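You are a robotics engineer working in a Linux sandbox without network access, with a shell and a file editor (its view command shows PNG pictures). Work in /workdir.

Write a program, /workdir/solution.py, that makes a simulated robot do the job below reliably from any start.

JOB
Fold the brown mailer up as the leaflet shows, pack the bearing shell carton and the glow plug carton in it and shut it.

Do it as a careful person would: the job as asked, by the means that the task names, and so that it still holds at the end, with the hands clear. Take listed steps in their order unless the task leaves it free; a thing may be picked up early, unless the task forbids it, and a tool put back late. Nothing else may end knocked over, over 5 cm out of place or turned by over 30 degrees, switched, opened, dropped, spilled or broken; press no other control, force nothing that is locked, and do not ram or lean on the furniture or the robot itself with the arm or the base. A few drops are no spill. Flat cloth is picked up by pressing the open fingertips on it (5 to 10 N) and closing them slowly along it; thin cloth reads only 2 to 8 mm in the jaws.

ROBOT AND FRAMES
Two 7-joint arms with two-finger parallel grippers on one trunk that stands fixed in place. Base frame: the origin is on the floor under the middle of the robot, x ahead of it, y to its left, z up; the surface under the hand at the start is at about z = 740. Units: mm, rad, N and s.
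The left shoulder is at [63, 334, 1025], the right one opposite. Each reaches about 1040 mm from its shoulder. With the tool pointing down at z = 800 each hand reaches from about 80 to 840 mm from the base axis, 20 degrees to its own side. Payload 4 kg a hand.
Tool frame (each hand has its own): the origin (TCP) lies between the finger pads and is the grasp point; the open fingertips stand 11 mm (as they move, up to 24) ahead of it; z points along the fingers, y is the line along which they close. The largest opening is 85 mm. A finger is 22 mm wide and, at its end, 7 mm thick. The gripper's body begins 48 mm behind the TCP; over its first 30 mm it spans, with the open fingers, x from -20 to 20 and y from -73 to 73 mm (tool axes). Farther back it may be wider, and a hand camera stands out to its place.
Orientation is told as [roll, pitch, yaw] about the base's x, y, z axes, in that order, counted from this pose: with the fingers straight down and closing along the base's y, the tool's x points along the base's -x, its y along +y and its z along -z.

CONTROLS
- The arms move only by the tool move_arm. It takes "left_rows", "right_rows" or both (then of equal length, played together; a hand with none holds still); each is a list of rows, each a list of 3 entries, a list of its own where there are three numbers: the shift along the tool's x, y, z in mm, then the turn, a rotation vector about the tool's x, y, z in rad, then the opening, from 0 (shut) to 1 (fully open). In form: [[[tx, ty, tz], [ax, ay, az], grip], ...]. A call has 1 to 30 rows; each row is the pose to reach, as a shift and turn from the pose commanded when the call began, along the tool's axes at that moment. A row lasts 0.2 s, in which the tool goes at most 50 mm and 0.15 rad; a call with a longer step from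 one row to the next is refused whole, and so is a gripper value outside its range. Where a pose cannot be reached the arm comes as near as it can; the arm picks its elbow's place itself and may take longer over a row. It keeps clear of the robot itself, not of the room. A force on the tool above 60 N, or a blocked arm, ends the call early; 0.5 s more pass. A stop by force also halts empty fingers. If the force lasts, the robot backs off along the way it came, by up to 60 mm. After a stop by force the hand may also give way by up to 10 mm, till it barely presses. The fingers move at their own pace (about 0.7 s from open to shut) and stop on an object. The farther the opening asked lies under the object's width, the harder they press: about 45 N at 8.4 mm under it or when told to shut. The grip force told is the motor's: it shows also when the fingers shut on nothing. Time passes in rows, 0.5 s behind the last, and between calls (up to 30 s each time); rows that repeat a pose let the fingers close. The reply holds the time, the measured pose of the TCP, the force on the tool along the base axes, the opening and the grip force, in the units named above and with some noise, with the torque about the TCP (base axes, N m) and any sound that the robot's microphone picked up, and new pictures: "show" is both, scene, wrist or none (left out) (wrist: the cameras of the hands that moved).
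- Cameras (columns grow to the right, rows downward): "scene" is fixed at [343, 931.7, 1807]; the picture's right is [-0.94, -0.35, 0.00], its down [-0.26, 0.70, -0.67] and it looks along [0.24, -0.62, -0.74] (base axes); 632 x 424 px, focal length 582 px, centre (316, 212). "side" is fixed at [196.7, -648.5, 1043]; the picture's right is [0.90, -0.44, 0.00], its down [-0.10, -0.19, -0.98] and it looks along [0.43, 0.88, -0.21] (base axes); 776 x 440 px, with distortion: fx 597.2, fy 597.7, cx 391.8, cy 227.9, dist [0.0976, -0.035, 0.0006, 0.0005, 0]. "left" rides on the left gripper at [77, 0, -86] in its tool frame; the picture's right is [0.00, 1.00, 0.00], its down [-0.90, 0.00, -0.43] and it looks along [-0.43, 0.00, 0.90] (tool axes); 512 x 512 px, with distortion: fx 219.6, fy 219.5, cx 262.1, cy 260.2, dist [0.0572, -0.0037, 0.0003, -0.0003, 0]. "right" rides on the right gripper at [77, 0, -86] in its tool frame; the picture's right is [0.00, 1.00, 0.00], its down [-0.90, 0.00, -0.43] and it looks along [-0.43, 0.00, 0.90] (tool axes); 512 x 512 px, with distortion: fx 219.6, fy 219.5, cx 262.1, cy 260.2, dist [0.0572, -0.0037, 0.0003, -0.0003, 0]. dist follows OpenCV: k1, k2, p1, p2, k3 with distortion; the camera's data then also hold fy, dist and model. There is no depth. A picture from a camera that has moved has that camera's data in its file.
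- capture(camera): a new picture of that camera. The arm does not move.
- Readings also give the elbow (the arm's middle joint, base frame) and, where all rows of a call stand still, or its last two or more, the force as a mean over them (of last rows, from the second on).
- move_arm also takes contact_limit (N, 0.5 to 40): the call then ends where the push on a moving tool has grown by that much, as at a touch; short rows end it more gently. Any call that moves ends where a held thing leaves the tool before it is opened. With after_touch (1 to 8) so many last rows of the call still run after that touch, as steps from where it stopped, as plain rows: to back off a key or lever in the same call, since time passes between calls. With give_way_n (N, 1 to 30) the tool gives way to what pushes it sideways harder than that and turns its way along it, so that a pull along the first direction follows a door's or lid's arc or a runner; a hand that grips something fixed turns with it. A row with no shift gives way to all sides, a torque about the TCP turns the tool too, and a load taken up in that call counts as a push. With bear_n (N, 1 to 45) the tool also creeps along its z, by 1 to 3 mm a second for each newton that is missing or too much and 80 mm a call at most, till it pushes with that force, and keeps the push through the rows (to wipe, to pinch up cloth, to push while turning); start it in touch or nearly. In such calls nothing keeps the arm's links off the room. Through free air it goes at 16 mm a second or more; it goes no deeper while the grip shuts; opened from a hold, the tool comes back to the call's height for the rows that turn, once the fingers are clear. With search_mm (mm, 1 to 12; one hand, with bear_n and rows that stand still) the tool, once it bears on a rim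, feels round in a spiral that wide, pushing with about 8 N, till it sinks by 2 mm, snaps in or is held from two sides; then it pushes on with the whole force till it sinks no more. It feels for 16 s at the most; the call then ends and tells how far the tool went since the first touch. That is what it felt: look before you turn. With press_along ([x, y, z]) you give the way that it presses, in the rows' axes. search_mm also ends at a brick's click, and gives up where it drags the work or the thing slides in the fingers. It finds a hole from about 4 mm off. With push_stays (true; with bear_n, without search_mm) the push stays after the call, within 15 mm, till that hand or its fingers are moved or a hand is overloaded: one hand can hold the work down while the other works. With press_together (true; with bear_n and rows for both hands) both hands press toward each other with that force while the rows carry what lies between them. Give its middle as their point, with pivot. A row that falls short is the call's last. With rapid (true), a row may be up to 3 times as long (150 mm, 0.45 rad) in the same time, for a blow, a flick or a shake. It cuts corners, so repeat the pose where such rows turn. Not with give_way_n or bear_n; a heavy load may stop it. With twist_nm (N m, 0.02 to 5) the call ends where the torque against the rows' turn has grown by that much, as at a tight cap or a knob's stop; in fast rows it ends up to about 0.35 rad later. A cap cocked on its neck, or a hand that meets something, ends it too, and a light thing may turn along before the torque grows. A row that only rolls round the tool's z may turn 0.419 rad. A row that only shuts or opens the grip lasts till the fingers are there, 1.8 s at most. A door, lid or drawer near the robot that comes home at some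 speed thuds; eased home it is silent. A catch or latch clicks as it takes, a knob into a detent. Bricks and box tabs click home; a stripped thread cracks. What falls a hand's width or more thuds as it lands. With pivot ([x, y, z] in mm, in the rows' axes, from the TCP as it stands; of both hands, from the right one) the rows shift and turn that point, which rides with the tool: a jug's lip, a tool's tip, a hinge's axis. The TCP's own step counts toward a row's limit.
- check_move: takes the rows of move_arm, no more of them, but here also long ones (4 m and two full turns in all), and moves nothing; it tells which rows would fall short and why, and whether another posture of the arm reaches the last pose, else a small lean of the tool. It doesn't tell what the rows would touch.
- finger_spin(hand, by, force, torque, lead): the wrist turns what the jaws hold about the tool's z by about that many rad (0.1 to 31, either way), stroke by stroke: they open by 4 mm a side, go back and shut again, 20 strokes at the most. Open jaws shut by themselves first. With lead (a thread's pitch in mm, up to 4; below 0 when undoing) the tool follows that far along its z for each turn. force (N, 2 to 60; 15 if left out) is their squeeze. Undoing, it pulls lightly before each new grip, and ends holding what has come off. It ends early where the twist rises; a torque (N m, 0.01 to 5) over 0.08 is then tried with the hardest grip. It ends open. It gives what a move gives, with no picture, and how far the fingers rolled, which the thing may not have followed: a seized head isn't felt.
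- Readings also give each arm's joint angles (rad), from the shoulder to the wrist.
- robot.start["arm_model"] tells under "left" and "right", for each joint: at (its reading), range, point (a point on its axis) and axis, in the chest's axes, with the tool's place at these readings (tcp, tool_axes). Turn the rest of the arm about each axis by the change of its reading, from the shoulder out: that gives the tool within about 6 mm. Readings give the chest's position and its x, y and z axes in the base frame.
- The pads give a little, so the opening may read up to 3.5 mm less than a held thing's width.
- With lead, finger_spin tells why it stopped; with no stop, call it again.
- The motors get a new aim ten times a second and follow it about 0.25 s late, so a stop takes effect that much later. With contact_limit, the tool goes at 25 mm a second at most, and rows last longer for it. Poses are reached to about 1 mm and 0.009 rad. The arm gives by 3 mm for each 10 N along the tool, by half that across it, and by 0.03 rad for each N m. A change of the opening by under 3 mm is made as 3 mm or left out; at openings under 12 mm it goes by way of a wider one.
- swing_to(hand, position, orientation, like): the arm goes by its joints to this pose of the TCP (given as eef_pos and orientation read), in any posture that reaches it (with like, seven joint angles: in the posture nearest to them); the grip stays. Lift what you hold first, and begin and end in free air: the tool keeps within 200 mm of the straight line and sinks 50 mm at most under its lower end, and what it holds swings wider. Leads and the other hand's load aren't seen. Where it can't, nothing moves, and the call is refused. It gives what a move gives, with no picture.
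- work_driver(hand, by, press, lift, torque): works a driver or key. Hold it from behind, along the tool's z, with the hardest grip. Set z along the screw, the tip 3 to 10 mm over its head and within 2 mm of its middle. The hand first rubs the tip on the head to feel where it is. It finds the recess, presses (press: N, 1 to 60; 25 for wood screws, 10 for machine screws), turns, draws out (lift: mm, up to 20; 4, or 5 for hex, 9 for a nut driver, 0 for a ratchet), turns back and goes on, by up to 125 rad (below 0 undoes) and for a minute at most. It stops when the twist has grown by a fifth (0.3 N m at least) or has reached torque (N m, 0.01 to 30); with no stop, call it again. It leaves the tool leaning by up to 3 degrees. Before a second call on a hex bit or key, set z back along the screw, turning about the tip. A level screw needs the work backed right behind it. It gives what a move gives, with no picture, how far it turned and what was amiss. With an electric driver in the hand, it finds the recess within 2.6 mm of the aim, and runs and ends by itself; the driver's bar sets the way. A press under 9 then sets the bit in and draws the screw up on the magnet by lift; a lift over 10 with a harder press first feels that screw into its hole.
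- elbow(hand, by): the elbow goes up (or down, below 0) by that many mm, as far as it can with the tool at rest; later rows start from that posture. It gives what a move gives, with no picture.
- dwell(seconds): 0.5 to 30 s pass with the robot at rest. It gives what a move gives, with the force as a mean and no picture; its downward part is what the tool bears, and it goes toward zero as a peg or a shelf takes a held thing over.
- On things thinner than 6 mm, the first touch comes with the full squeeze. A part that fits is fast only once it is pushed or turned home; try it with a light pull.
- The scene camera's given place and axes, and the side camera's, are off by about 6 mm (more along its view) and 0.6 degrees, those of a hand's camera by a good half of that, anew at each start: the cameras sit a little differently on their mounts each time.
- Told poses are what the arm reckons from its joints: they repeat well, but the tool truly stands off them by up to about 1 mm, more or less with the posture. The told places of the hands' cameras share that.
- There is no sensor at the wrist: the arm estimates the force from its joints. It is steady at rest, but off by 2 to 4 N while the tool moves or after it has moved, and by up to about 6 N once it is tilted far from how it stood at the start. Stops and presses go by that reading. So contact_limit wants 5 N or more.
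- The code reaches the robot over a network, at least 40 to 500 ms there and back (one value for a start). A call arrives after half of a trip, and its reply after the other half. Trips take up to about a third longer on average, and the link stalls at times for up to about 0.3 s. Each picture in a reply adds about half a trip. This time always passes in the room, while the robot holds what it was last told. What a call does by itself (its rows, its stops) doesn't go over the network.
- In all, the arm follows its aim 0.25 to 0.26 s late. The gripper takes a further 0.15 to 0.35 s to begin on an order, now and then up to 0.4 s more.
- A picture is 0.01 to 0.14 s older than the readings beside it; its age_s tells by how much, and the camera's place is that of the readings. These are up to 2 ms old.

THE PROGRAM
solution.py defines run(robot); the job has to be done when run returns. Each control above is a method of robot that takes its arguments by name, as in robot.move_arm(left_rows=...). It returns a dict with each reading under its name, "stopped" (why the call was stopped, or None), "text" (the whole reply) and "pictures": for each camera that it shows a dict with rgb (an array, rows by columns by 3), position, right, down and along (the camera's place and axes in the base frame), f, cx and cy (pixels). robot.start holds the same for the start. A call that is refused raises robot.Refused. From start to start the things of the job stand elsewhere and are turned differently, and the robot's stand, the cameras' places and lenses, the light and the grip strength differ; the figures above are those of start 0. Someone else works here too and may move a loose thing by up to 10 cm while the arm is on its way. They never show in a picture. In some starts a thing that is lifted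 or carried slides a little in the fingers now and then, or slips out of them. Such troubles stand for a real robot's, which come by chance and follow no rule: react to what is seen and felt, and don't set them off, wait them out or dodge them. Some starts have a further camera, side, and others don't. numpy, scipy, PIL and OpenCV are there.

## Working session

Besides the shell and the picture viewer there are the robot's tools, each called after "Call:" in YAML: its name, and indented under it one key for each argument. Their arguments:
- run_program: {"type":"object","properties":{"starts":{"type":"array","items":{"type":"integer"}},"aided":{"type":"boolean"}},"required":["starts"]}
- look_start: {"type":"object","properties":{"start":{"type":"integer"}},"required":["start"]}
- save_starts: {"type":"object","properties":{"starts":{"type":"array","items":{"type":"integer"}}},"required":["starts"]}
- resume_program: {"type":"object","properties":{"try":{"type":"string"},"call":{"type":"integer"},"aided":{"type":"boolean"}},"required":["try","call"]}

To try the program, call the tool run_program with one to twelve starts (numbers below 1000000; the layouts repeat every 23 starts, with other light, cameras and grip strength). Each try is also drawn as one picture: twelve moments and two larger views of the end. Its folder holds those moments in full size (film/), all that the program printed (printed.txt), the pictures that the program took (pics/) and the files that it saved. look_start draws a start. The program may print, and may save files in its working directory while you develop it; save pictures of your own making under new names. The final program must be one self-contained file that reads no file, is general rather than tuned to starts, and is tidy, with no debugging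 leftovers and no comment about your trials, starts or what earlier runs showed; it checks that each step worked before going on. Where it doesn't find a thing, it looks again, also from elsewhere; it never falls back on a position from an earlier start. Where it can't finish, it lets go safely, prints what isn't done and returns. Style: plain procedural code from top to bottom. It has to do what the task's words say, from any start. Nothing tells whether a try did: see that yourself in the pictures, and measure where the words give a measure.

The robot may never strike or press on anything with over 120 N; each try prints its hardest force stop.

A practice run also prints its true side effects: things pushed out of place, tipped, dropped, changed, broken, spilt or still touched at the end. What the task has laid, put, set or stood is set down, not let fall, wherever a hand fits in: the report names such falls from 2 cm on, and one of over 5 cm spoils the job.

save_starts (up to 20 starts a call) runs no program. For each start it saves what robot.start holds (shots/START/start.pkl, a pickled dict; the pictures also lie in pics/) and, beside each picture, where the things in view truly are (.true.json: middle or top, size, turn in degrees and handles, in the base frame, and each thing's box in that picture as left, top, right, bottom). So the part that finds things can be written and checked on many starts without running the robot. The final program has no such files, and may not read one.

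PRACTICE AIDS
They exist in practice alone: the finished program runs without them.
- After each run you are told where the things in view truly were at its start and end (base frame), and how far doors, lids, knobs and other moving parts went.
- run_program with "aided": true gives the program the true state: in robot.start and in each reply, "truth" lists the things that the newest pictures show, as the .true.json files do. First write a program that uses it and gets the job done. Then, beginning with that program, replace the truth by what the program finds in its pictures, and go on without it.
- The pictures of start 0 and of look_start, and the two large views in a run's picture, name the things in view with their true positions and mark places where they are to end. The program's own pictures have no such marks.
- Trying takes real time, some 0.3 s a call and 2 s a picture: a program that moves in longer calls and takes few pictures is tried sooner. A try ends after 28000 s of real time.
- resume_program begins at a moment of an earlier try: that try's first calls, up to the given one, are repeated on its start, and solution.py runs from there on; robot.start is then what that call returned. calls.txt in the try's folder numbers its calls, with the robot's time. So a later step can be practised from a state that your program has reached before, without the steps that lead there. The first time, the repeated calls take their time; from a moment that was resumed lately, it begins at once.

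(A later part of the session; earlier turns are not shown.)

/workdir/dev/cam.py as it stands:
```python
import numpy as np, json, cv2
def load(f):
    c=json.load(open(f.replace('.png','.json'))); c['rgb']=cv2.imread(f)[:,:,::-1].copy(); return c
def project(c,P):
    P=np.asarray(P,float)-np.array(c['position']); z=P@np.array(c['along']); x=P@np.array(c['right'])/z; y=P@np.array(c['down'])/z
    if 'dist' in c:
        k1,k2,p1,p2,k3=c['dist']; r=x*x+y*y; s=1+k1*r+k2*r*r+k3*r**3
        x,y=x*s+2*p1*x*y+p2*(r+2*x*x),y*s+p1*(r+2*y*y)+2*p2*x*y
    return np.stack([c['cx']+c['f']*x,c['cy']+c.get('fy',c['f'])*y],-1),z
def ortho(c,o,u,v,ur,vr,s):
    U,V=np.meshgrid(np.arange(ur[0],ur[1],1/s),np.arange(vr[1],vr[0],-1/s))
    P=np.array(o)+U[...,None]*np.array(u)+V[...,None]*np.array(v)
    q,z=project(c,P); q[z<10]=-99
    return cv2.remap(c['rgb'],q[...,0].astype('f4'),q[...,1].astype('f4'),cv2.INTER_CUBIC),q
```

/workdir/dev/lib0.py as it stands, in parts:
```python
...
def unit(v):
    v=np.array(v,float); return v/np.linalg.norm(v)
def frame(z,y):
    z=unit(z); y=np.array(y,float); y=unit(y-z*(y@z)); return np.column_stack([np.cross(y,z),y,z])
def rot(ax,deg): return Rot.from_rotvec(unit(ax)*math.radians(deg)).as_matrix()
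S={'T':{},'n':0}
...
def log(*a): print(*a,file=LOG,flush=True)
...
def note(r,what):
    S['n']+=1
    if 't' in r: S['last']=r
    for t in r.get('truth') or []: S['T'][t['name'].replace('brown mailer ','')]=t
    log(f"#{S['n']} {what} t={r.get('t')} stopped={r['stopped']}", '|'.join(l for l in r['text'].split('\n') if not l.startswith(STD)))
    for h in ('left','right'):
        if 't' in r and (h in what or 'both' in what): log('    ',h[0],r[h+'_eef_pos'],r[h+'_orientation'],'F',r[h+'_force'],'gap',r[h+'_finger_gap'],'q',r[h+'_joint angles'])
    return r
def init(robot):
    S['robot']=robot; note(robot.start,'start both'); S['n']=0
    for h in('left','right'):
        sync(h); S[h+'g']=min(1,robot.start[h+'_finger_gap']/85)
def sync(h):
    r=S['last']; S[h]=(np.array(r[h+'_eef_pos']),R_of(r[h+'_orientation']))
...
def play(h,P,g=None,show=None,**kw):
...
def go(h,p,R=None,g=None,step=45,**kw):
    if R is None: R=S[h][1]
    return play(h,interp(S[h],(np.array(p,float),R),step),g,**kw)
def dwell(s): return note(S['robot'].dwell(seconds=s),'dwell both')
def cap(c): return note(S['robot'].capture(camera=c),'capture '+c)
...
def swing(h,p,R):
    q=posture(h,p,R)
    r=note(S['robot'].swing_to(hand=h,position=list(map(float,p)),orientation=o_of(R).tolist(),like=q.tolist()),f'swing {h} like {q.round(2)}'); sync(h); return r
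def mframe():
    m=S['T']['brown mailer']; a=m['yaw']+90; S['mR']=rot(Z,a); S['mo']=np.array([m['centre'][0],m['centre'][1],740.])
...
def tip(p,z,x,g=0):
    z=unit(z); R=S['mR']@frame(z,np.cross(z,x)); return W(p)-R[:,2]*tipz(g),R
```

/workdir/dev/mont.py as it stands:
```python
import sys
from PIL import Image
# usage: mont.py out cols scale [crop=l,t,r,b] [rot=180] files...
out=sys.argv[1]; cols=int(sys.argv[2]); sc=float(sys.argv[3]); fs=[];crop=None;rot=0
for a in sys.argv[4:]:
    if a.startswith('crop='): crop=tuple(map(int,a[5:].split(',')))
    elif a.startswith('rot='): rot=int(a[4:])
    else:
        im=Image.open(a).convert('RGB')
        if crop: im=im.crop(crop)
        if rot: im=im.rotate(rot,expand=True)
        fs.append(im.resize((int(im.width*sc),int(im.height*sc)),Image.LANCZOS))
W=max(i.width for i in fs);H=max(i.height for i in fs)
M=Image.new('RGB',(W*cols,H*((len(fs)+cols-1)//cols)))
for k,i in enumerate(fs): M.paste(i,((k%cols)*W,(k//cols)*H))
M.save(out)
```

View /workdir/pics/a.png

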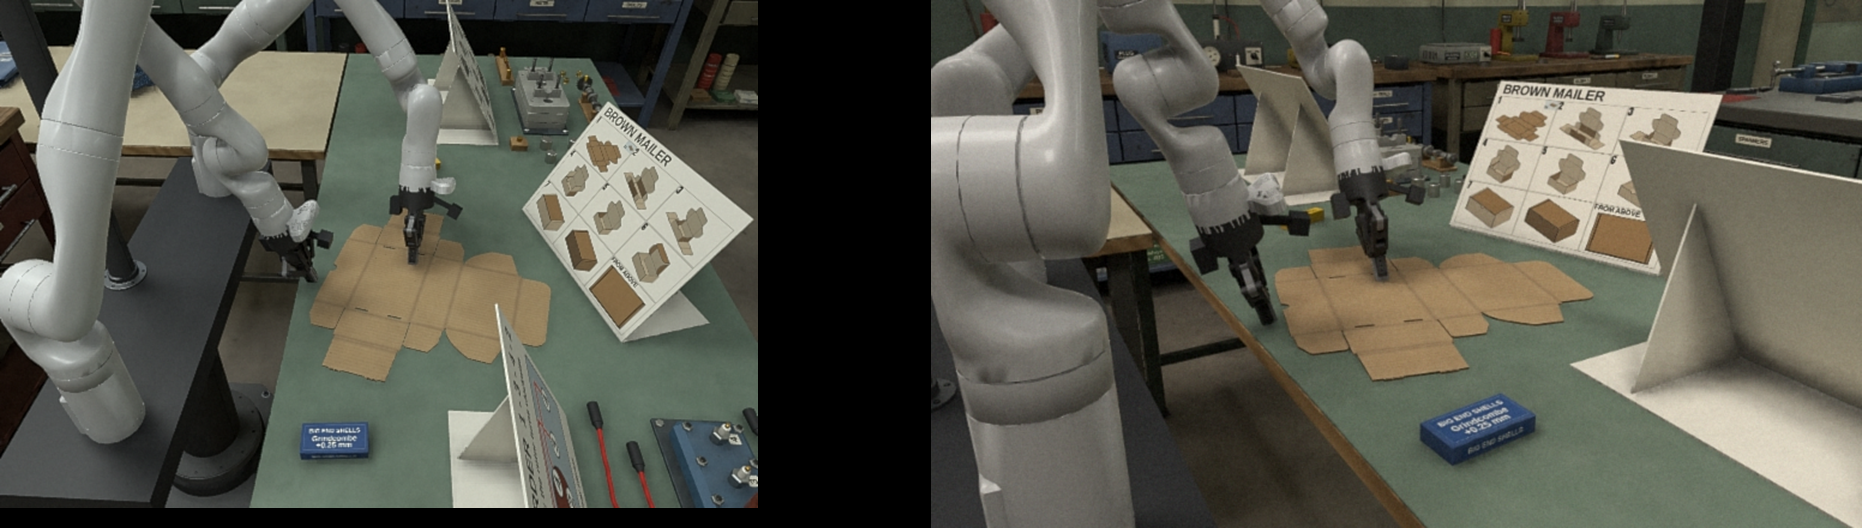

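```bash
cd /workdir; cat >> dev/lib0.py <<'E'
def ang(n,cams=('side',)):
    for c in cams:
        r=cap(c)
        if any(t['name'].endswith(n) for t in r['truth']): break
    else: return None
    return S['T'][n]['now']
E
cat > dev/e4.py <<'E'
def run(robot):
    S['robot']=robot; note(robot.start,'start both')
    for h in('left','right'): sync(h); S[h+'g']=0
    S['mR']=rot(Z,-14.4); S['mo']=np.array([502,13,740.])
    zr=[0,0.15,-1]; xr=[1,0,0]
    go('right',*tip([-152,-50,10],zr,xr),g=0)
    go('right',*tip([-152,-50,-5],zr,xr),step=5,contact_limit=6); sync('right')
    go('right',S['right'][0]+[0,0,.7])
    go('right',S['right'][0]+S['mR']@[20,0,0],step=3,contact_limit=6); dwell(.5); sync('right')
    p0=S['right'][0]; log('edge', S['mR'].T@(p0-S['mo']))
    def at(th,L=68,dr=1.0): 
        t=math.radians(th); return p0+S['mR']@[68-(L-dr)*math.cos(t),0,(L-dr)*math.sin(t)],S['right'][1]
    a=0
    for b in (5,10,20,30,45):
        play('right',[at(t) for t in np.linspace(a,b,5)]); a=b
        print(b,ang('front wall',('side','scene')),S['last']['right_force'])
    for x in (-105,-95,-85):
        go('right',*tip([x-11,-50,40],zr,xr),step=10)
        print(x,ang('front wall',('side','scene')),S['last']['right_force'])
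    go('right',*tip([-160,-50,40],zr,xr),step=20)
    print('free',ang('front wall',('side','scene')))
    dwell(10)
    print('free',ang('front wall',('side','scene')))
E
cat dev/lib0.py dev/e4.py > solution.py
```

```text
(no output)
```

Call:
resume_program:
  try: "006_start6"
  call: 11
  aided: true

```text
start 6: the program ran to its end; ended at 64 s after 25 calls; force stops 0; side effects: spares is still touched; picture: runs/007_start6/film.png
truly, at the start (base frame, mm): brown mailer middle [501.0, 14.0, 741.0], turned -104.0 degrees; bearing shell carton middle [423.0, -357.0, 750.0], turned 4.0 degrees; brown mailer inside top [505.0, 13.0, 743.0], turned -104.0 degrees; glow plug carton middle [567.0, 432.0, 751.0], turned -157.0 degrees; brown mailer left inner wall middle [554.0, 219.0, 741.0], turned to 0.0 degrees (shut 90.0, open 0.0); brown mailer left wall top middle [545.0, 184.0, 741.0], turned to 0.0 degrees (shut 90.0, open 0.0); brown mailer left front ear middle [440.0, 163.0, 741.0], turned to -0.0 degrees (shut 90.0, open 0.0); brown mailer left outer wall middle [536.0, 147.0, 741.0], turned to 0.0 degrees (shut 90.0, open 0.0); brown mailer right wall top middle [458.0, -155.0, 741.0], turned to 0.0 degrees (shut 90.0, open 0.0); brown mailer right outer wall middle [467.0, -119.0, 741.0], turned to 0.0 degrees (shut 90.0, open 0.0); brown mailer right inner wall middle [448.0, -191.0, 741.0], turned to 0.0 degrees (shut 90.0, open 0.0); brown mailer right front ear middle [376.0, -86.0, 741.0], turned to -0.0 degrees (shut 90.0, open 0.0); brown mailer right back ear middle [563.0, -135.0, 741.0], turned to 0.0 degrees (shut 90.0, open 0.0); brown mailer left back ear middle [627.0, 115.0, 741.0], turned to 0.0 degrees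 (shut 90.0, open 0.0); brown mailer front wall middle [407.0, 39.0, 741.0], turned to 0.0 degrees (shut 90.0, open 0.0); brown mailer back wall middle [596.0, -10.0, 741.0], turned to -0.0 degrees (shut 90.0, open 0.0)
truly, at the end (base frame, mm): brown mailer middle [505.0, 12.0, 741.0], turned -104.0 degrees; bearing shell carton middle [423.0, -357.0, 750.0], turned 4.0 degrees; brown mailer inside top [509.0, 11.0, 743.0], turned -104.0 degrees; glow plug carton middle [567.0, 432.0, 751.0], turned -157.0 degrees; brown mailer left outer wall middle [537.0, 145.0, 742.0], turned to 0.0 degrees (shut 90.0, open 0.0); brown mailer left back ear middle [629.0, 114.0, 742.0], turned to 0.0 degrees (shut 90.0, open 0.0); brown mailer back wall middle [600.0, -11.0, 741.0], turned to 0.0 degrees (shut 90.0, open 0.0); brown mailer front wall middle [410.0, 35.0, 742.0], turned to 0.0 degrees (shut 90.0, open 0.0); brown mailer left wall top middle [546.0, 182.0, 742.0], turned to -0.0 degrees (shut 90.0, open 0.0); brown mailer right front ear middle [380.0, -91.0, 742.0], turned to 0.0 degrees (shut 90.0, open 0.0); brown mailer left front ear middle [441.0, 160.0, 742.0], turned to 0.0 degrees (shut 90.0, open 0.0); brown mailer left inner wall middle [555.0, 217.0, 742.0], turned to -0.0 degrees (shut 90.0, open 0.0); brown mailer left lid wing middle [722.0, 80.0, 742.0], turned to 0.0 degrees (shut 90.0, open 0.0); brown mailer lid middle [694.0, -34.0, 741.0], turned to -0.0 degrees (shut 90.0, open 0.0); brown mailer right outer wall middle [472.0, -122.0, 741.0], turned to -0.0 degrees (shut 90.0, open 0.0); brown mailer right back ear middle [568.0, -136.0, 742.0], turned to 0.0 degrees (shut 90.0, open 0.0)
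truly, parts that move: brown mailer left inner wall turns from 90 (shut) to 0 (open) degrees: 0 at the start, 0 to 0 on the way, -0 at the end; brown mailer left wall top turns from 90 (shut) to 0 (open) degrees: 0 at the start, 0 to 0 on the way, -0 at the end; brown mailer left front ear turns from 90 (shut) to 0 (open) degrees: -0 at the start, -0 to -0 on the way, 0 at the end; brown mailer left outer wall turns from 90 (shut) to 0 (open) degrees: 0 at the start, 0 to 0 on the way, 0 at the end; brown mailer right wall top turns from 90 (shut) to 0 (open) degrees: 0 at the start, 0 to 0 on the way, 0 at the end; brown mailer right outer wall turns from 90 (shut) to 0 (open) degrees: 0 at the start, 0 to 0 on the way, -0 at the end; brown mailer right inner wall turns from 90 (shut) to 0 (open) degrees: 0 at the start, 0 to 0 on the way, 0 at the end; brown mailer right front ear turns from 90 (shut) to 0 (open) degrees: -0 at the start, -0 to -0 on the way, 0 at the end
5 0.0 [-2.1, -0.7, 2.5]
10 0.0 [-1.9, -0.1, 2.1]
20 0.0 [-2.6, -1.4, 2.2]
30 0.0 [-2.0, -1.5, 1.2]
45 0.0 [-2.9, -1.2, 1.0]
-105 0.0 [-1.8, -2.0, 1.9]
-95 0.0 [-1.8, -1.4, 1.5]
-85 0.0 [-2.8, -1.1, 1.5]
free 0.0
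free 0.0
```

```bash
cd /workdir; d=$(ls -d runs/* | tail -1); cut -c1-170 $d/log.txt | grep -v capture | head -30
```

```text
#1 start both t=32.4 stopped=None 
     l [546.3, 74.2, 766.1] [0.423, 0.082, 2.936] F [-0.6, 5.4, 11.2] gap 0.0 q [0.148, 0.871, -0.166, 1.641, -0.532, 0.606, 0.41]
     r [333.5, 1.1, 766.2] [-0.155, 0.286, 2.855] F [-1.2, 0.0, 2.2] gap 0.0 q [1.272, 0.67, 0.309, 2.169, 0.435, 0.113, -1.74]
#2 move right to [341.4  -1.1 774. ] {} t=33.8 stopped=None 
     r [341.8, -1.5, 773.9] [-0.152, 0.001, 2.889] F [-1.4, -1.1, 1.3] gap 0.0 q [0.627, 0.665, -0.255, 2.033, 0.264, 0.335, -1.312]
#3 move right to [341.4  -1.1 759. ] {'contact_limit': 6} t=35.2 stopped=stopped in row 3 (right hand): the force on the tool changed by as much as was asked; the command
     r [341.3, -0.8, 764.0] [-0.15, 0.0, 2.889] F [-0.5, -2.0, 1.9] gap 0.0 q [0.637, 0.686, -0.241, 2.037, 0.265, 0.309, -1.314]
#4 move right to [341.3  -0.8 764.7] {} t=36.1 stopped=None 
     r [341.5, -0.7, 764.0] [-0.152, 0.001, 2.889] F [0.0, -1.1, 1.9] gap 0.0 q [0.637, 0.686, -0.241, 2.037, 0.265, 0.307, -1.316]
#5 move right to [360.7  -5.8 764.7] {'contact_limit': 6} t=38.0 stopped=stopped in row 6 (right hand): the force on the tool changed by as much as was asked; the command
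     r [352.6, -4.6, 764.5] [-0.148, -0.002, 2.892] F [-1.9, -0.9, 1.9] gap 0.0 q [0.6, 0.695, -0.255, 2.014, 0.265, 0.332, -1.283]
#6 dwell both t=39.1 stopped=None 
     l [548.1, 72.8, 765.9] [0.422, 0.087, 2.937] F [0.9, 4.9, 10.8] gap 0.0 q [0.15, 0.871, -0.166, 1.637, -0.532, 0.602, 0.408]
     r [352.3, -4.7, 764.5] [-0.148, -0.002, 2.892] F [-1.9, -0.9, 1.9] gap 0.0 q [0.6, 0.695, -0.255, 2.014, 0.265, 0.332, -1.285]
edge [-140.59508822  -54.37279806   24.5       ]
#7 move right to [353.5  -5.  770.3] {} t=40.8 stopped=None 
     r [353.4, -4.6, 771.0] [-0.148, -0.002, 2.892] F [-2.1, -0.7, 2.5] gap 0.0 q [0.593, 0.681, -0.264, 2.009, 0.26, 0.351, -1.278]
#9 move right to [354.3  -5.2 776.1] {} t=42.8 stopped=None 
     r [354.6, -4.1, 776.3] [-0.148, -0.002, 2.892] F [-1.9, -0.1, 2.1] gap 0.0 q [0.585, 0.67, -0.272, 2.004, 0.255, 0.368, -1.272]
#11 move right to [357.2  -6.  787.4] {} t=44.6 stopped=None 
     r [357.7, -5.1, 788.4] [-0.148, -0.002, 2.892] F [-2.6, -1.4, 2.2] gap 0.0 q [0.565, 0.648, -0.29, 1.991, 0.244, 0.405, -1.257]
#13 move right to [362.   -7.2 798. ] {} t=46.5 stopped=None 
     r [361.6, -6.4, 797.8] [-0.148, -0.002, 2.892] F [-2.0, -1.5, 1.2] gap 0.0 q [0.546, 0.63, -0.304, 1.977, 0.236, 0.438, -1.241]
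#15 move right to [372.3  -9.8 811.9] {} t=48.4 stopped=None 
     r [372.1, -9.2, 812.5] [-0.148, -0.002, 2.892] F [-2.9, -1.2, 1.0] gap 0.0 q [0.51, 0.609, -0.325, 1.95, 0.222, 0.492, -1.208]
#17 move right to [376.3 -10.1 804. ] {} t=49.4 stopped=None 
     r [376.4, -9.1, 804.4] [-0.146, -0.003, 2.892] F [-1.8, -2.0, 1.9] gap 0.0 q [0.51, 0.632, -0.318, 1.943, 0.229, 0.478, -1.204]
#19 move right to [386.  -12.6 804. ] {} t=50.5 stopped=None 
     r [386.0, -11.9, 804.1] [-0.148, -0.003, 2.892] F [-1.8, -1.4, 1.5] gap 0.0 q [0.487, 0.641, -0.323, 1.925, 0.227, 0.489, -1.182]
#21 move right to [395.7 -15.  804. ] {} t=51.6 stopped=None 
```

```bash
cd /workdir; cat >> dev/lib0.py <<'E'
def M(p): return S['mR'].T@(np.array(p)-S['mo'])
def F(h): return (S['mR'].T@S['last'][h+'_force']).round(1).tolist()
def resume(robot,o,yaw):
    S['robot']=robot; note(robot.start,'start both')
    for h in('left','right'): sync(h); S[h+'g']=min(1,robot.start[h+'_finger_gap']/85)
    S['mR']=rot(Z,yaw); S['mo']=np.array([o[0],o[1],740.])
E
cat > dev/e3.py <<'E'
def run(robot):
    init(robot); mframe()
    zl=[-0.3,0,-1]; xl=[1,0,0]
    swing('left',*tip([45,30,200],zl,xl,1))
    zr=[0,0,-1]; xr=[-1,0,0]
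    swing('right',*tip([-152,-20,200],zr,[0,-1,0]))
    go('left',*tip([45,30,20],zl,xl,1),g=1)
    go('left',*tip([45,30,-5],zl,xl,1),step=5,contact_limit=6); sync('left')
    go('left',*S['left'],bear_n=20,push_stays=True); dwell(1)
    xr=[0,-1,0]
    go('right',*tip([-148,-20,20],zr,xr),g=0); dwell(1)
    go('right',*tip([-148,-20,-5],zr,xr),step=5,contact_limit=6); sync('right')
    go('right',S['right'][0]+[0,0,.7])
    go('right',S['right'][0]+S['mR']@[20,0,0],step=3,contact_limit=6); dwell(.5); sync('right')
    p0,R=S['right']; log('edge', M(p0))
    pa=(R.T@S['mR'][:,0]).tolist()
    play('right',[(p0,R)]*4,bear_n=6,press_along=pa); sync('right'); print(M(S['right'][0]),F('right'))
    for k in range(4):
        p0=S['right'][0]
        play('right',[(p0+Z*z,R) for z in (1,2,3,4,5,6,7,8)],bear_n=6,press_along=pa); sync('right')
        print(M(S['right'][0]),F('right'),ang('front wall',('side','scene')))
    p0=S['right'][0]
    for x in (-105,-95,-85):
        go('right',*tip([x-8,-20,40],zr,xr),step=10)
        print(x,ang('front wall',('side','scene')),F('right'))
    go('right',*tip([-160,-20,40],zr,xr),step=20)
    print('free',ang('front wall',('side','scene')))
    dwell(10)
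    print('free',ang('front wall',('side','scene')))
E
cat dev/lib0.py dev/e3.py > solution.py
```

```text
(no output)
```

Call:
run_program:
  starts: [6]
  aided: true

```text
start 6: the program ran to its end; ended at 67 s after 31 calls; force stops 0; side effects: spares is still touched; picture: runs/008_start6/film.png
truly, at the start (base frame, mm): brown mailer middle [501.0, 14.0, 741.0], turned -104.0 degrees; bearing shell carton middle [423.0, -357.0, 750.0], turned 4.0 degrees; brown mailer inside top [505.0, 13.0, 743.0], turned -104.0 degrees; glow plug carton middle [567.0, 432.0, 751.0], turned -157.0 degrees; brown mailer left inner wall middle [554.0, 219.0, 741.0], turned to 0.0 degrees (shut 90.0, open 0.0); brown mailer left wall top middle [545.0, 184.0, 741.0], turned to 0.0 degrees (shut 90.0, open 0.0); brown mailer left front ear middle [440.0, 163.0, 741.0], turned to -0.0 degrees (shut 90.0, open 0.0); brown mailer left outer wall middle [536.0, 147.0, 741.0], turned to 0.0 degrees (shut 90.0, open 0.0); brown mailer right wall top middle [458.0, -155.0, 741.0], turned to 0.0 degrees (shut 90.0, open 0.0); brown mailer right outer wall middle [467.0, -119.0, 741.0], turned to 0.0 degrees (shut 90.0, open 0.0); brown mailer right inner wall middle [448.0, -191.0, 741.0], turned to 0.0 degrees (shut 90.0, open 0.0); brown mailer right front ear middle [376.0, -86.0, 741.0], turned to -0.0 degrees (shut 90.0, open 0.0); brown mailer right back ear middle [563.0, -135.0, 741.0], turned to 0.0 degrees (shut 90.0, open 0.0); brown mailer left back ear middle [627.0, 115.0, 741.0], turned to 0.0 degrees (shut 90.0, open 0.0); brown mailer front wall middle [407.0, 39.0, 741.0], turned to 0.0 degrees (shut 90.0, open 0.0); brown mailer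 back wall middle [596.0, -10.0, 741.0], turned to -0.0 degrees (shut 90.0, open 0.0)
truly, at the end (base frame, mm): brown mailer middle [502.0, 14.0, 742.0], turned -104.0 degrees; bearing shell carton middle [423.0, -357.0, 750.0], turned 4.0 degrees; brown mailer inside top [505.0, 13.0, 743.0], turned -104.0 degrees; glow plug carton middle [567.0, 432.0, 751.0], turned -157.0 degrees; brown mailer back wall middle [597.0, -11.0, 741.0], turned to 0.0 degrees (shut 90.0, open 0.0); brown mailer front wall middle [407.0, 38.0, 742.0], turned to -0.0 degrees (shut 90.0, open 0.0); brown mailer left back ear middle [627.0, 114.0, 741.0], turned to 0.0 degrees (shut 90.0, open 0.0); brown mailer left outer wall middle [536.0, 147.0, 742.0], turned to 0.0 degrees (shut 90.0, open 0.0); brown mailer right front ear middle [376.0, -87.0, 742.0], turned to -0.0 degrees (shut 90.0, open 0.0); brown mailer lid middle [690.0, -35.0, 741.0], turned to -0.0 degrees (shut 90.0, open 0.0); brown mailer left wall top middle [545.0, 183.0, 742.0], turned to -0.0 degrees (shut 90.0, open 0.0); brown mailer right back ear middle [563.0, -135.0, 742.0], turned to 0.0 degrees (shut 90.0, open 0.0); brown mailer left lid wing middle [720.0, 79.0, 741.0], turned to 0.0 degrees (shut 90.0, open 0.0); brown mailer left front ear middle [440.0, 163.0, 742.0], turned to 0.0 degrees (shut 90.0, open 0.0); brown mailer right outer wall middle [467.0, -119.0, 742.0], turned to 0.0 degrees (shut 90.0, open 0.0); brown mailer left inner wall middle [554.0, 219.0, 742.0], turned to -0.0 degrees (shut 90.0, open 0.0)
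truly, parts that move: brown mailer left inner wall turns from 90 (shut) to 0 (open) degrees: 0 at the start, 0 to 0 on the way, -0 at the end; brown mailer left wall top turns from 90 (shut) to 0 (open) degrees: 0 at the start, 0 to 0 on the way, -0 at the end; brown mailer left front ear turns from 90 (shut) to 0 (open) degrees: -0 at the start, -0 to -0 on the way, 0 at the end; brown mailer left outer wall turns from 90 (shut) to 0 (open) degrees: 0 at the start, 0 to 0 on the way, 0 at the end; brown mailer right wall top turns from 90 (shut) to 0 (open) degrees: 0 at the start, 0 to 0 on the way, 0 at the end; brown mailer right outer wall turns from 90 (shut) to 0 (open) degrees: 0 at the start, 0 to 0 on the way, 0 at the end; brown mailer right inner wall turns from 90 (shut) to 0 (open) degrees: 0 at the start, 0 to 0 on the way, 0 at the end; brown mailer right front ear turns from 90 (shut) to 0 (open) degrees: -0 at the start, -0 to -0 on the way, -0 at the end
[-134.01264267  -18.46920693   26.3       ] [-3.8, -0.8, 6.3]
[-125.59760937  -19.97825118   33.1       ] [-0.7, -1.4, 1.4] -0.0
[-115.24094136  -19.35420973   40.5       ] [-1.4, -0.2, -0.8] -0.0
[-104.39990793  -19.84613877   48.3       ] [-1.7, -1.6, 3.6] -0.0
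[-95.37746175 -19.65781754  57.        ] [-0.6, -2.0, 2.1] -0.0
-105 -0.0 [-0.8, -0.6, 1.2]
-95 -0.0 [-1.8, -2.2, 2.3]
-85 -0.0 [-1.9, -2.7, 1.0]
free -0.0
free -0.0
```

```bash
cd /workdir; d=$(ls -d runs/* | tail -1); cut -c1-150 $d/log.txt | grep -v capture | sed 's/ q \[.*//' | head -40
```

```text
#1 start both t=0.0 stopped=None 
     l [496.2, 221.9, 1024.1] [0.0, 0.0, 0.0] F [0.0, 0.0, 0.0] gap 85.1
     r [440.0, -133.7, 1044.0] [0.0, 0.0, -0.004] F [0.0, 0.0, 0.0] gap 85.1
#1 swing left like [ 0.49  0.98 -0.05  0.63 -0.04  1.81 -0.28] t=8.5 stopped=None 
     l [555.2, 31.4, 950.7] [0.002, -0.293, 2.897] F [1.0, 2.3, -2.9] gap 85.1
#2 swing right like [ 0.77  0.45 -0.19  1.57  0.09  1.14 -2.79] t=24.4 stopped=None 
     r [348.5, 31.0, 964.2] [0.003, -0.001, 1.33] F [-2.9, -1.8, 0.2] gap 85.1
#3 move left to [555.   31.5 770.5] {} t=26.1 stopped=None 
     l [556.0, 31.7, 771.1] [-0.002, -0.291, 2.897] F [-1.0, 0.8, -0.6] gap 85.1
#4 move left to [555.   31.5 745.5] {'contact_limit': 6} t=27.7 stopped=stopped in row 5 (left hand): the force on the tool changed by as much as was 
     l [555.4, 31.8, 756.5] [0.0, -0.29, 2.897] F [1.6, 3.0, -0.2] gap 85.1
#5 move left to [555.4  31.8 756.5] {'bear_n': 20, 'push_stays': True} t=28.5 stopped=None 
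     l [555.3, 31.8, 756.1] [0.0, -0.283, 2.897] F [2.5, 2.8, 7.4] gap 85.8
#6 dwell both t=30.1 stopped=None 
     l [555.3, 31.8, 755.8] [0.0, -0.274, 2.897] F [-0.3, 6.1, 20.9] gap 85.8
     r [348.1, 31.1, 964.4] [0.003, -0.001, 1.33] F [-2.6, -1.3, 0.4] gap 85.1
#7 move right to [352.6  30.4 784.2] {} t=31.8 stopped=None 
     r [352.0, 31.4, 784.6] [0.002, -0.002, 1.328] F [0.0, -0.3, 1.4] gap 0.0
#8 dwell both t=33.4 stopped=None 
     l [555.3, 31.7, 755.7] [0.0, -0.274, 2.897] F [0.0, 5.9, 20.8] gap 85.8
     r [352.1, 30.9, 785.0] [0.002, -0.002, 1.328] F [-0.4, 0.6, 0.0] gap 0.0
#9 move right to [352.6  30.4 759.2] {'contact_limit': 6} t=35.3 stopped=stopped in row 5 (right hand): the force on the tool changed by as much as wa
     r [351.8, 30.7, 764.2] [0.002, -0.002, 1.328] F [-0.1, -1.5, 1.3] gap 0.0
#10 move right to [351.8  30.7 764.9] {} t=36.1 stopped=None 
     r [352.2, 30.9, 764.4] [0.002, -0.002, 1.328] F [-0.6, -1.1, 1.4] gap 0.0
#11 move right to [371.2  25.9 764.9] {'contact_limit': 6} t=38.1 stopped=stopped in row 6 (right hand): the force on the tool changed by as much as w
     r [365.1, 28.5, 766.8] [0.0, -0.004, 1.326] F [-1.4, -1.5, 3.8] gap 0.0
#12 dwell both t=39.2 stopped=None 
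     l [555.3, 31.6, 755.7] [0.0, -0.274, 2.897] F [0.1, 5.9, 20.6] gap 85.8
     r [365.1, 28.5, 766.8] [-0.002, -0.004, 1.326] F [-1.3, -1.5, 3.7] gap 0.0
edge [-135.37105669  -18.80789758   26.8       ]
#13 move right to [365.1  28.5 766.8] {'bear_n': 6, 'press_along': [-0.0004502278986322819, -0.9999978950448221, 0.002001799381556266]} t=40.6 stopped
     r [366.5, 28.5, 766.3] [0.002, -0.003, 1.328] F [-3.9, 0.1, 6.3] gap 0.0
#14 move right to [366.5  28.5 774.3] {'bear_n': 6, 'press_along': [-0.0004502278986322819, -0.9999978950448221, 0.002001799381556266]} t=43.0 stopped
     r [374.3, 25.0, 773.1] [-0.005, -0.002, 1.327] F [-1.0, -1.2, 1.4] gap 0.0
#16 move right to [374.3  25.  781.1] {'bear_n': 6, 'press_along': [-0.0004502278986322819, -0.9999978950448221, 0.002001799381556266]} t=45.5 stopped
     r [384.5, 23.1, 780.5] [-0.005, -0.002, 1.327] F [-1.4, 0.1, -0.8] gap 0.0
#18 move right to [384.5  23.1 788.5] {'bear_n': 6, 'press_along': [-0.0004502278986322819, -0.9999978950448221, 0.002001799381556266]} t=48.0 stopped
     r [394.9, 20.0, 788.3] [0.004, -0.005, 1.32] F [-2.0, -1.2, 3.6] gap 0.0
#20 move right to [394.9  20.  796.3] {'bear_n': 6, 'press_along': [-0.0004502278986322819, -0.9999978950448221, 0.002001799381556266]} t=50.5 stopped
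```

```bash
cd /workdir; cat > dev/e5.py <<'E'
def run(robot):
    init(robot); S['mR']=np.eye(3); S['mo']=np.array([0,0,740.])
    swing('right',*tip([480,-100,230],[0,0,-1],[1,0,0]))
    z=unit([0.0,-1,-0.35])
    R=frame(z,np.cross(z,[1,0,0]))
    swing('left',np.array([380,200,950.]),R)
    for g in (0,1):
      for x in ([1,0,0],[0,1,0]):
        go('right',*tip([480,-100,200],[0,0,-1],x,g),g=g); dwell(1)
        for d in ((115,220) if g==0 else (220,)):
            c=np.array([480,-100+d,945.+(d-115)*.5])
            go('left',c-R@[77,0,-86],R,g=1); dwell(.5); cap('left')
        go('left',[380,200,950.],R)
E
cat dev/lib0.py dev/e5.py > solution.py
```

```text
(no output)
```

Call:
run_program:
  starts: [6]

```text
start 6: the program ran to its end; ended at 56 s after 32 calls; force stops 0; side effects: none; picture: runs/009_start6/film.png
truly, at the start (base frame, mm): brown mailer middle [501.0, 14.0, 741.0], turned -104.0 degrees; bearing shell carton middle [423.0, -357.0, 750.0], turned 4.0 degrees; brown mailer inside top [505.0, 13.0, 743.0], turned -104.0 degrees; glow plug carton middle [567.0, 432.0, 751.0], turned -157.0 degrees; brown mailer left inner wall middle [554.0, 219.0, 741.0], turned to 0.0 degrees (shut 90.0, open 0.0); brown mailer left wall top middle [545.0, 184.0, 741.0], turned to 0.0 degrees (shut 90.0, open 0.0); brown mailer left front ear middle [440.0, 163.0, 741.0], turned to -0.0 degrees (shut 90.0, open 0.0); brown mailer left outer wall middle [536.0, 147.0, 741.0], turned to 0.0 degrees (shut 90.0, open 0.0); brown mailer right wall top middle [458.0, -155.0, 741.0], turned to 0.0 degrees (shut 90.0, open 0.0); brown mailer right outer wall middle [467.0, -119.0, 741.0], turned to 0.0 degrees (shut 90.0, open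 0.0); brown mailer right inner wall middle [448.0, -191.0, 741.0], turned to 0.0 degrees (shut 90.0, open 0.0); brown mailer right front ear middle [376.0, -86.0, 741.0], turned to -0.0 degrees (shut 90.0, open 0.0); brown mailer right back ear middle [563.0, -135.0, 741.0], turned to 0.0 degrees (shut 90.0, open 0.0); brown mailer left back ear middle [627.0, 115.0, 741.0], turned to 0.0 degrees (shut 90.0, open 0.0); brown mailer front wall middle [407.0, 39.0, 741.0], turned to 0.0 degrees (shut 90.0, open 0.0); brown mailer back wall middle [596.0, -10.0, 741.0], turned to -0.0 degrees (shut 90.0, open 0.0)
truly, at the end (base frame, mm): brown mailer middle [501.0, 14.0, 741.0], turned -104.0 degrees; bearing shell carton middle [423.0, -357.0, 750.0], turned 4.0 degrees; brown mailer inside top [505.0, 13.0, 743.0], turned -104.0 degrees; glow plug carton middle [567.0, 432.0, 751.0], turned -157.0 degrees; brown mailer right outer wall middle [467.0, -119.0, 741.0], turned to 0.0 degrees (shut 90.0, open 0.0); brown mailer right wall top middle [458.0, -155.0, 741.0], turned to 0.0 degrees (shut 90.0, open 0.0); brown mailer left front ear middle [440.0, 163.0, 741.0], turned to -0.0 degrees (shut 90.0, open 0.0); brown mailer right back ear middle [563.0, -135.0, 741.0], turned to 0.0 degrees (shut 90.0, open 0.0); brown mailer right inner wall middle [448.0, -191.0, 741.0], turned to 0.0 degrees (shut 90.0, open 0.0); brown mailer right front ear middle [376.0, -86.0, 741.0], turned to -0.0 degrees (shut 90.0, open 0.0); brown mailer back wall middle [596.0, -10.0, 741.0], turned to -0.0 degrees (shut 90.0, open 0.0); brown mailer front wall middle [407.0, 39.0, 741.0], turned to 0.0 degrees (shut 90.0, open 0.0); brown mailer left outer wall middle [536.0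, 147.0, 741.0], turned to 0.0 degrees (shut 90.0, open 0.0); brown mailer left wall top middle [545.0, 184.0, 741.0], turned to 0.0 degrees (shut 90.0, open 0.0); brown mailer left inner wall middle [554.0, 219.0, 741.0], turned to 0.0 degrees (shut 90.0, open 0.0); brown mailer right lid wing middle [661.0, -148.0, 741.0], turned to 0.0 degrees (shut 90.0, open 0.0)
truly, parts that move: brown mailer left inner wall turns from 90 (shut) to 0 (open) degrees: 0 at the start, 0 to 0 on the way, 0 at the end; brown mailer left wall top turns from 90 (shut) to 0 (open) degrees: 0 at the start, 0 to 0 on the way, 0 at the end; brown mailer left front ear turns from 90 (shut) to 0 (open) degrees: -0 at the start, -0 to -0 on the way, -0 at the end; brown mailer left outer wall turns from 90 (shut) to 0 (open) degrees: 0 at the start, 0 to 0 on the way, 0 at the end; brown mailer right wall top turns from 90 (shut) to 0 (open) degrees: 0 at the start, 0 to 0 on the way, 0 at the end; brown mailer right outer wall turns from 90 (shut) to 0 (open) degrees: 0 at the start, 0 to 0 on the way, 0 at the end; brown mailer right inner wall turns from 90 (shut) to 0 (open) degrees: 0 at the start, 0 to 0 on the way, 0 at the end; brown mailer right front ear turns from 90 (shut) to 0 (open) degrees: -0 at the start, -0 to -0 on the way, -0 at the end
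```

```bash
cd /workdir; d=$(ls -d runs/* | tail -1); cut -c1-250 $d/log.txt | sed 's/ q \[.*//' | grep -A2 "dwell\|reach" | head -50; ls $d/pics/*left.png;  python3 dev/mont.py pics/a.png 3 1.2 rot=90 $(ls $d/pics/*left.png | tail -6)
```

```text
#4 dwell both t=18.4 stopped=None 
     l [380.3, 199.5, 949.9] [1.236, 0.003, -3.142] F [-0.7, 1.6, -0.3] gap 85.1
     r [479.9, -100.6, 964.3] [0.002, 0.003, 3.136] F [-0.7, -2.6, 1.4] gap 0.0
--
#6 dwell both t=21.6 stopped=None 
     l [401.9, -65.5, 916.1] [1.229, -0.002, -3.142] F [1.6, 3.2, 0.1] gap 85.1
     r [479.9, -100.3, 964.3] [0.002, 0.003, 3.136] F [-1.4, -1.4, 1.7] gap 0.0
--
#9 dwell both t=24.2 stopped=None 
     l [402.1, 38.9, 968.9] [1.229, -0.002, -3.141] F [0.1, 1.8, -0.3] gap 85.1
     r [479.9, -100.3, 964.3] [0.002, 0.003, 3.136] F [-0.9, -2.6, 1.2] gap 0.0
--
#13 dwell both t=30.5 stopped=None 
     l [378.9, 200.1, 950.1] [1.229, -0.002, -3.142] F [1.5, 1.0, 0.4] gap 85.1
     r [479.9, -100.3, 964.2] [0.005, -0.005, -1.58] F [-1.9, -1.3, 0.7] gap 0.0
--
#15 dwell both t=33.5 stopped=None 
     l [401.6, -65.9, 916.1] [1.23, -0.004, -3.142] F [0.4, 1.8, 0.6] gap 85.1
     r [479.9, -100.4, 964.3] [0.005, -0.005, -1.58] F [-3.0, 0.2, 2.7] gap 0.0
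--
#18 dwell both t=36.1 stopped=None 
     l [401.9, 38.8, 968.9] [1.23, -0.003, -3.141] F [1.8, 3.0, -0.3] gap 85.1
     r [479.9, -100.3, 964.2] [0.005, -0.005, -1.58] F [-1.0, -0.7, 0.7] gap 0.0
--
#22 dwell both t=42.6 stopped=None 
     l [379.1, 200.1, 950.0] [1.23, -0.003, -3.141] F [0.8, 0.7, 0.2] gap 85.1
     r [479.7, -100.1, 951.5] [0.005, 0.0, 3.135] F [-0.7, -0.9, 2.3] gap 85.1
--
#24 dwell both t=45.2 stopped=None 
     l [402.4, 38.7, 968.9] [1.23, -0.003, -3.142] F [2.2, 2.2, -1.3] gap 85.1
     r [479.9, -100.0, 951.4] [0.005, 0.0, 3.135] F [-1.3, -0.4, 2.5] gap 85.1
--
#28 dwell both t=51.6 stopped=None 
     l [379.3, 200.0, 950.3] [1.23, -0.003, -3.141] F [0.7, 3.2, 0.2] gap 85.1
     r [480.3, -100.1, 951.1] [0.005, -0.005, -1.581] F [-3.9, -2.4, 1.9] gap 85.1
--
#30 dwell both t=54.2 stopped=None 
     l [401.6, 39.0, 968.8] [1.23, -0.003, -3.142] F [0.9, 4.0, 0.5] gap 85.1
     r [480.4, -100.1, 951.1] [0.005, -0.005, -1.581] F [-3.4, -1.6, 1.2] gap 85.1
runs/009_start6/pics/000_left.png
runs/009_start6/pics/010_left.png
runs/009_start6/pics/013_left.png
runs/009_start6/pics/021_left.png
runs/009_start6/pics/024_left.png
runs/009_start6/pics/032_left.png
runs/009_start6/pics/039_left.png
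```

View /workdir/pics/a.png

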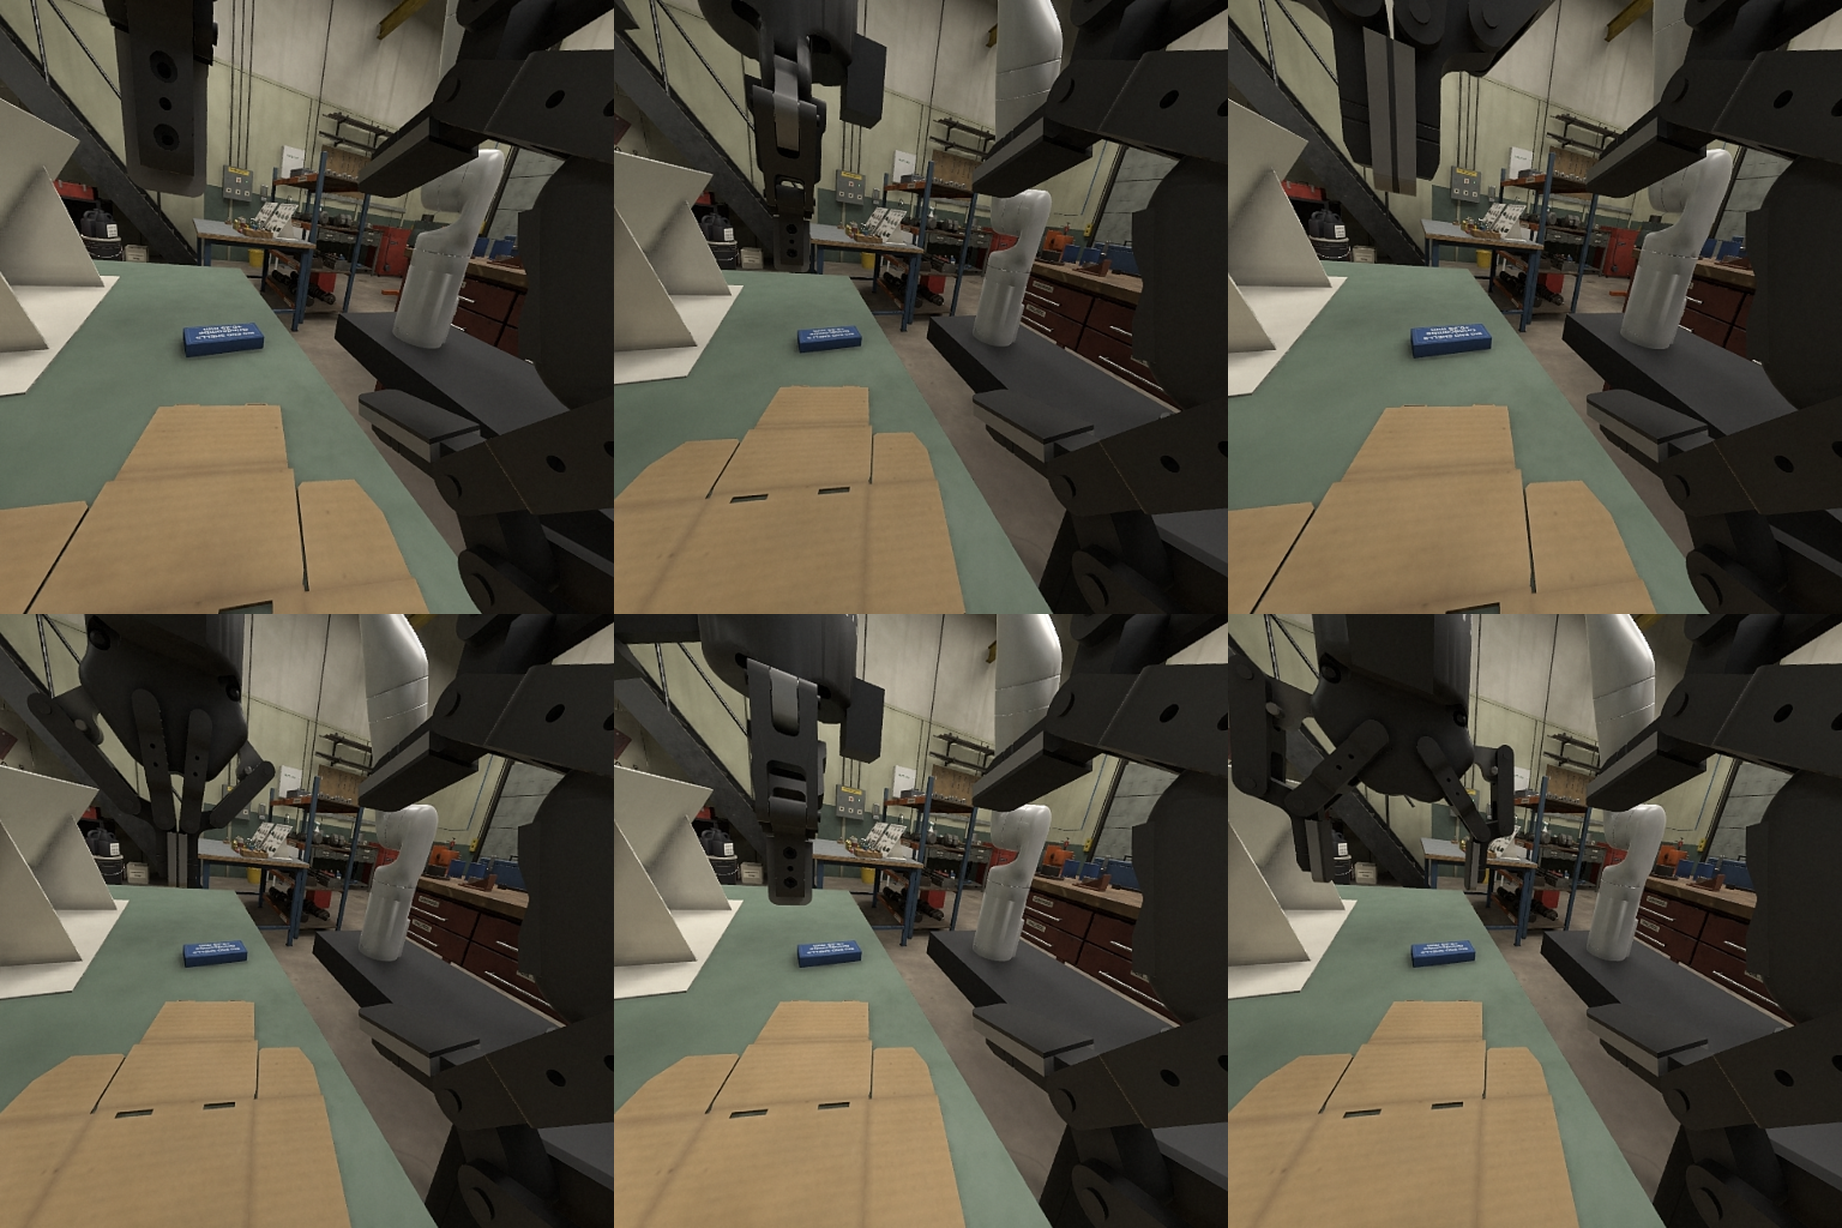

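```bash
cd /workdir; python3 - <<'E'
import sys; sys.path.insert(0,'dev')
from cam import *
d='runs/009_start6/pics/'
out=[]
for f,zt,y,ur,vr,s in (('010',964.3,-100.3+7,(-40,40),(-30,50),6),('021',964.3,-100.3+11,(-40,40),(-30,50),6),('024',964.3,-100.3+15,(-80,80),(-30,130),3),('039',951.1,-100.3+15,(-80,80),(-30,130),3),('013',964.3,-100.3,(-80,80),(-30,130),3),('032',951.1,-100.3,(-80,80),(-30,130),3)):
    c=load(d+f+'_left.png'); im,q=ortho(c,[479.9,y,zt],[1,0,0],[0,0,1],ur,vr,s)
    im=(255*(im/255.)**.55).astype('u1')
    st=10 if s==6 else 20
    for x in range(ur[0],ur[1],st):
        for z in range(vr[0]+(10 if s==3 else 0),vr[1],st): cv2.circle(im,((x-ur[0])*s,(vr[1]-z)*s),1+2*(x==0 and z==0),(255,0,0),-1)
    out.append(im)
cv2.imwrite('pics/a.png',np.vstack([np.hstack(out[:3]),np.hstack(out[3:])])[:,:,::-1])
E
```

```text
(no output)
```

View /workdir/pics/a.png

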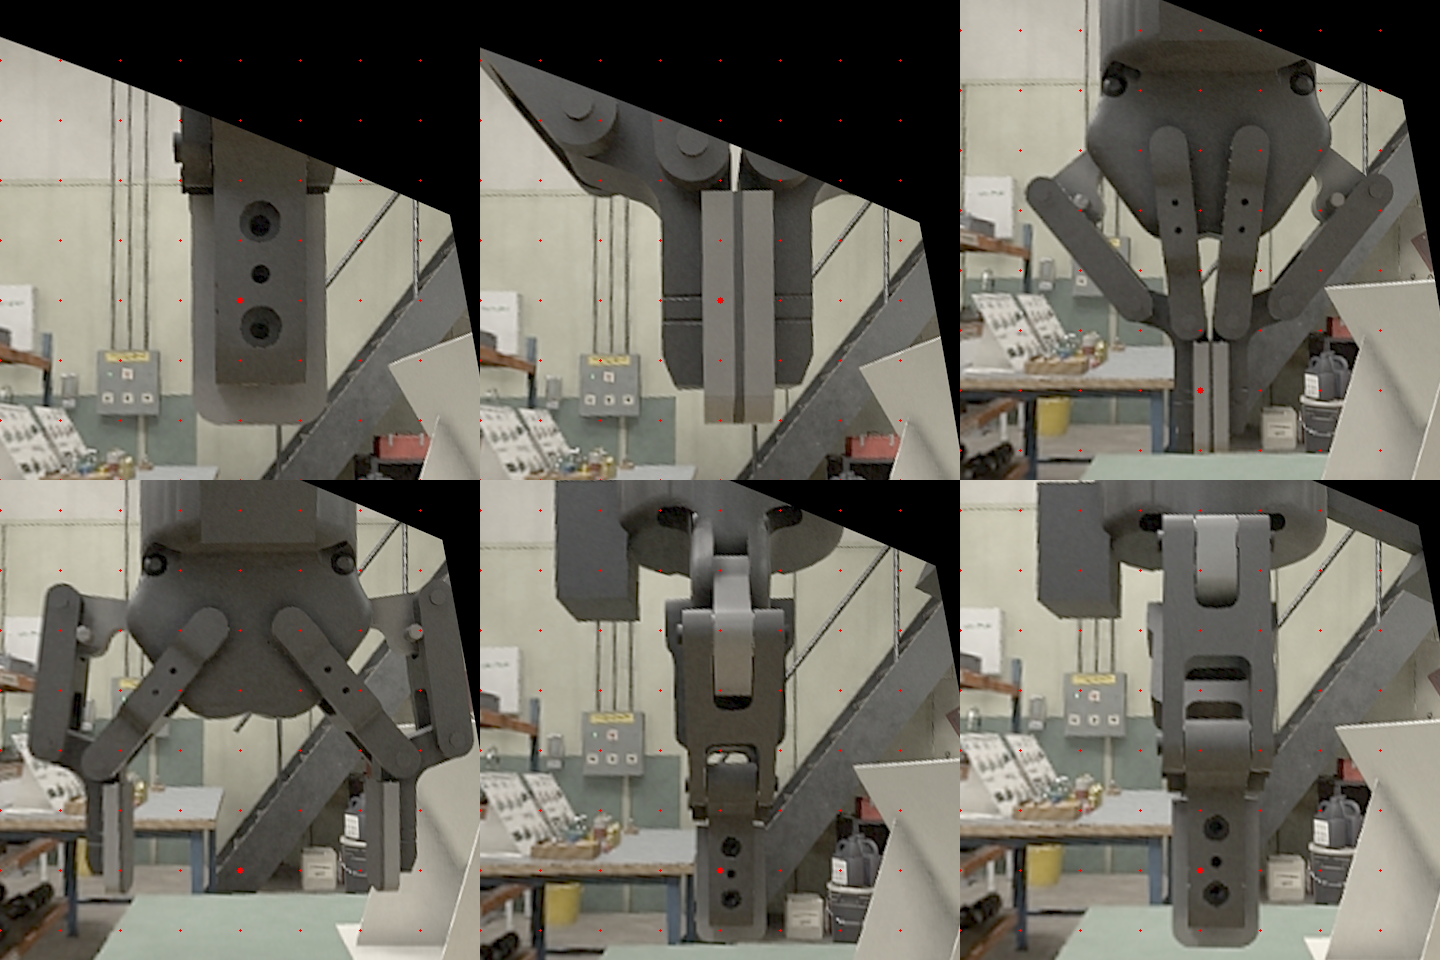

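```bash
cd /workdir; cat > dev/e4.py <<'E'
def run(robot):
    resume(robot,(501.5,13.5),-14.4)
    zr=unit([0.12,0,-1]); xr=[0,-1,0]
    go('right',*tip([-100,-20,30],zr,xr,1),g=1); dwell(1)
    go('right',*tip([-100,-20,0],zr,xr,1),step=5,contact_limit=6); sync('right'); print(M(S['right'][0]))
    go('right',S['right'][0]+[0,0,.5])
    go('right',S['right'][0]+S['mR']@[20,0,0],step=3,contact_limit=6); dwell(.5); sync('right')
    p0,R=S['right']; print('edge', M(p0),F('right'))
    pa=(R.T@S['mR'][:,0]).tolist()
    play('right',[(p0,R)]*4,bear_n=6,press_along=pa); sync('right'); print(M(S['right'][0]),F('right'))
    for k in range(4):
        p0=S['right'][0]
        play('right',[(p0+Z*z,R) for z in (1,2,3,4,5,6,7,8)],bear_n=6,press_along=pa); sync('right')
        print(M(S['right'][0]),F('right'),ang('front wall',('side','scene')))
    go('right',S['right'][0]-S['mR']@[30,0,0],step=20)
    print('free',ang('front wall',('side','scene')))
    dwell(10)
    print('free',ang('front wall',('side','scene')))
E
cat dev/lib0.py dev/e4.py > solution.py
```

```text
(no output)
```

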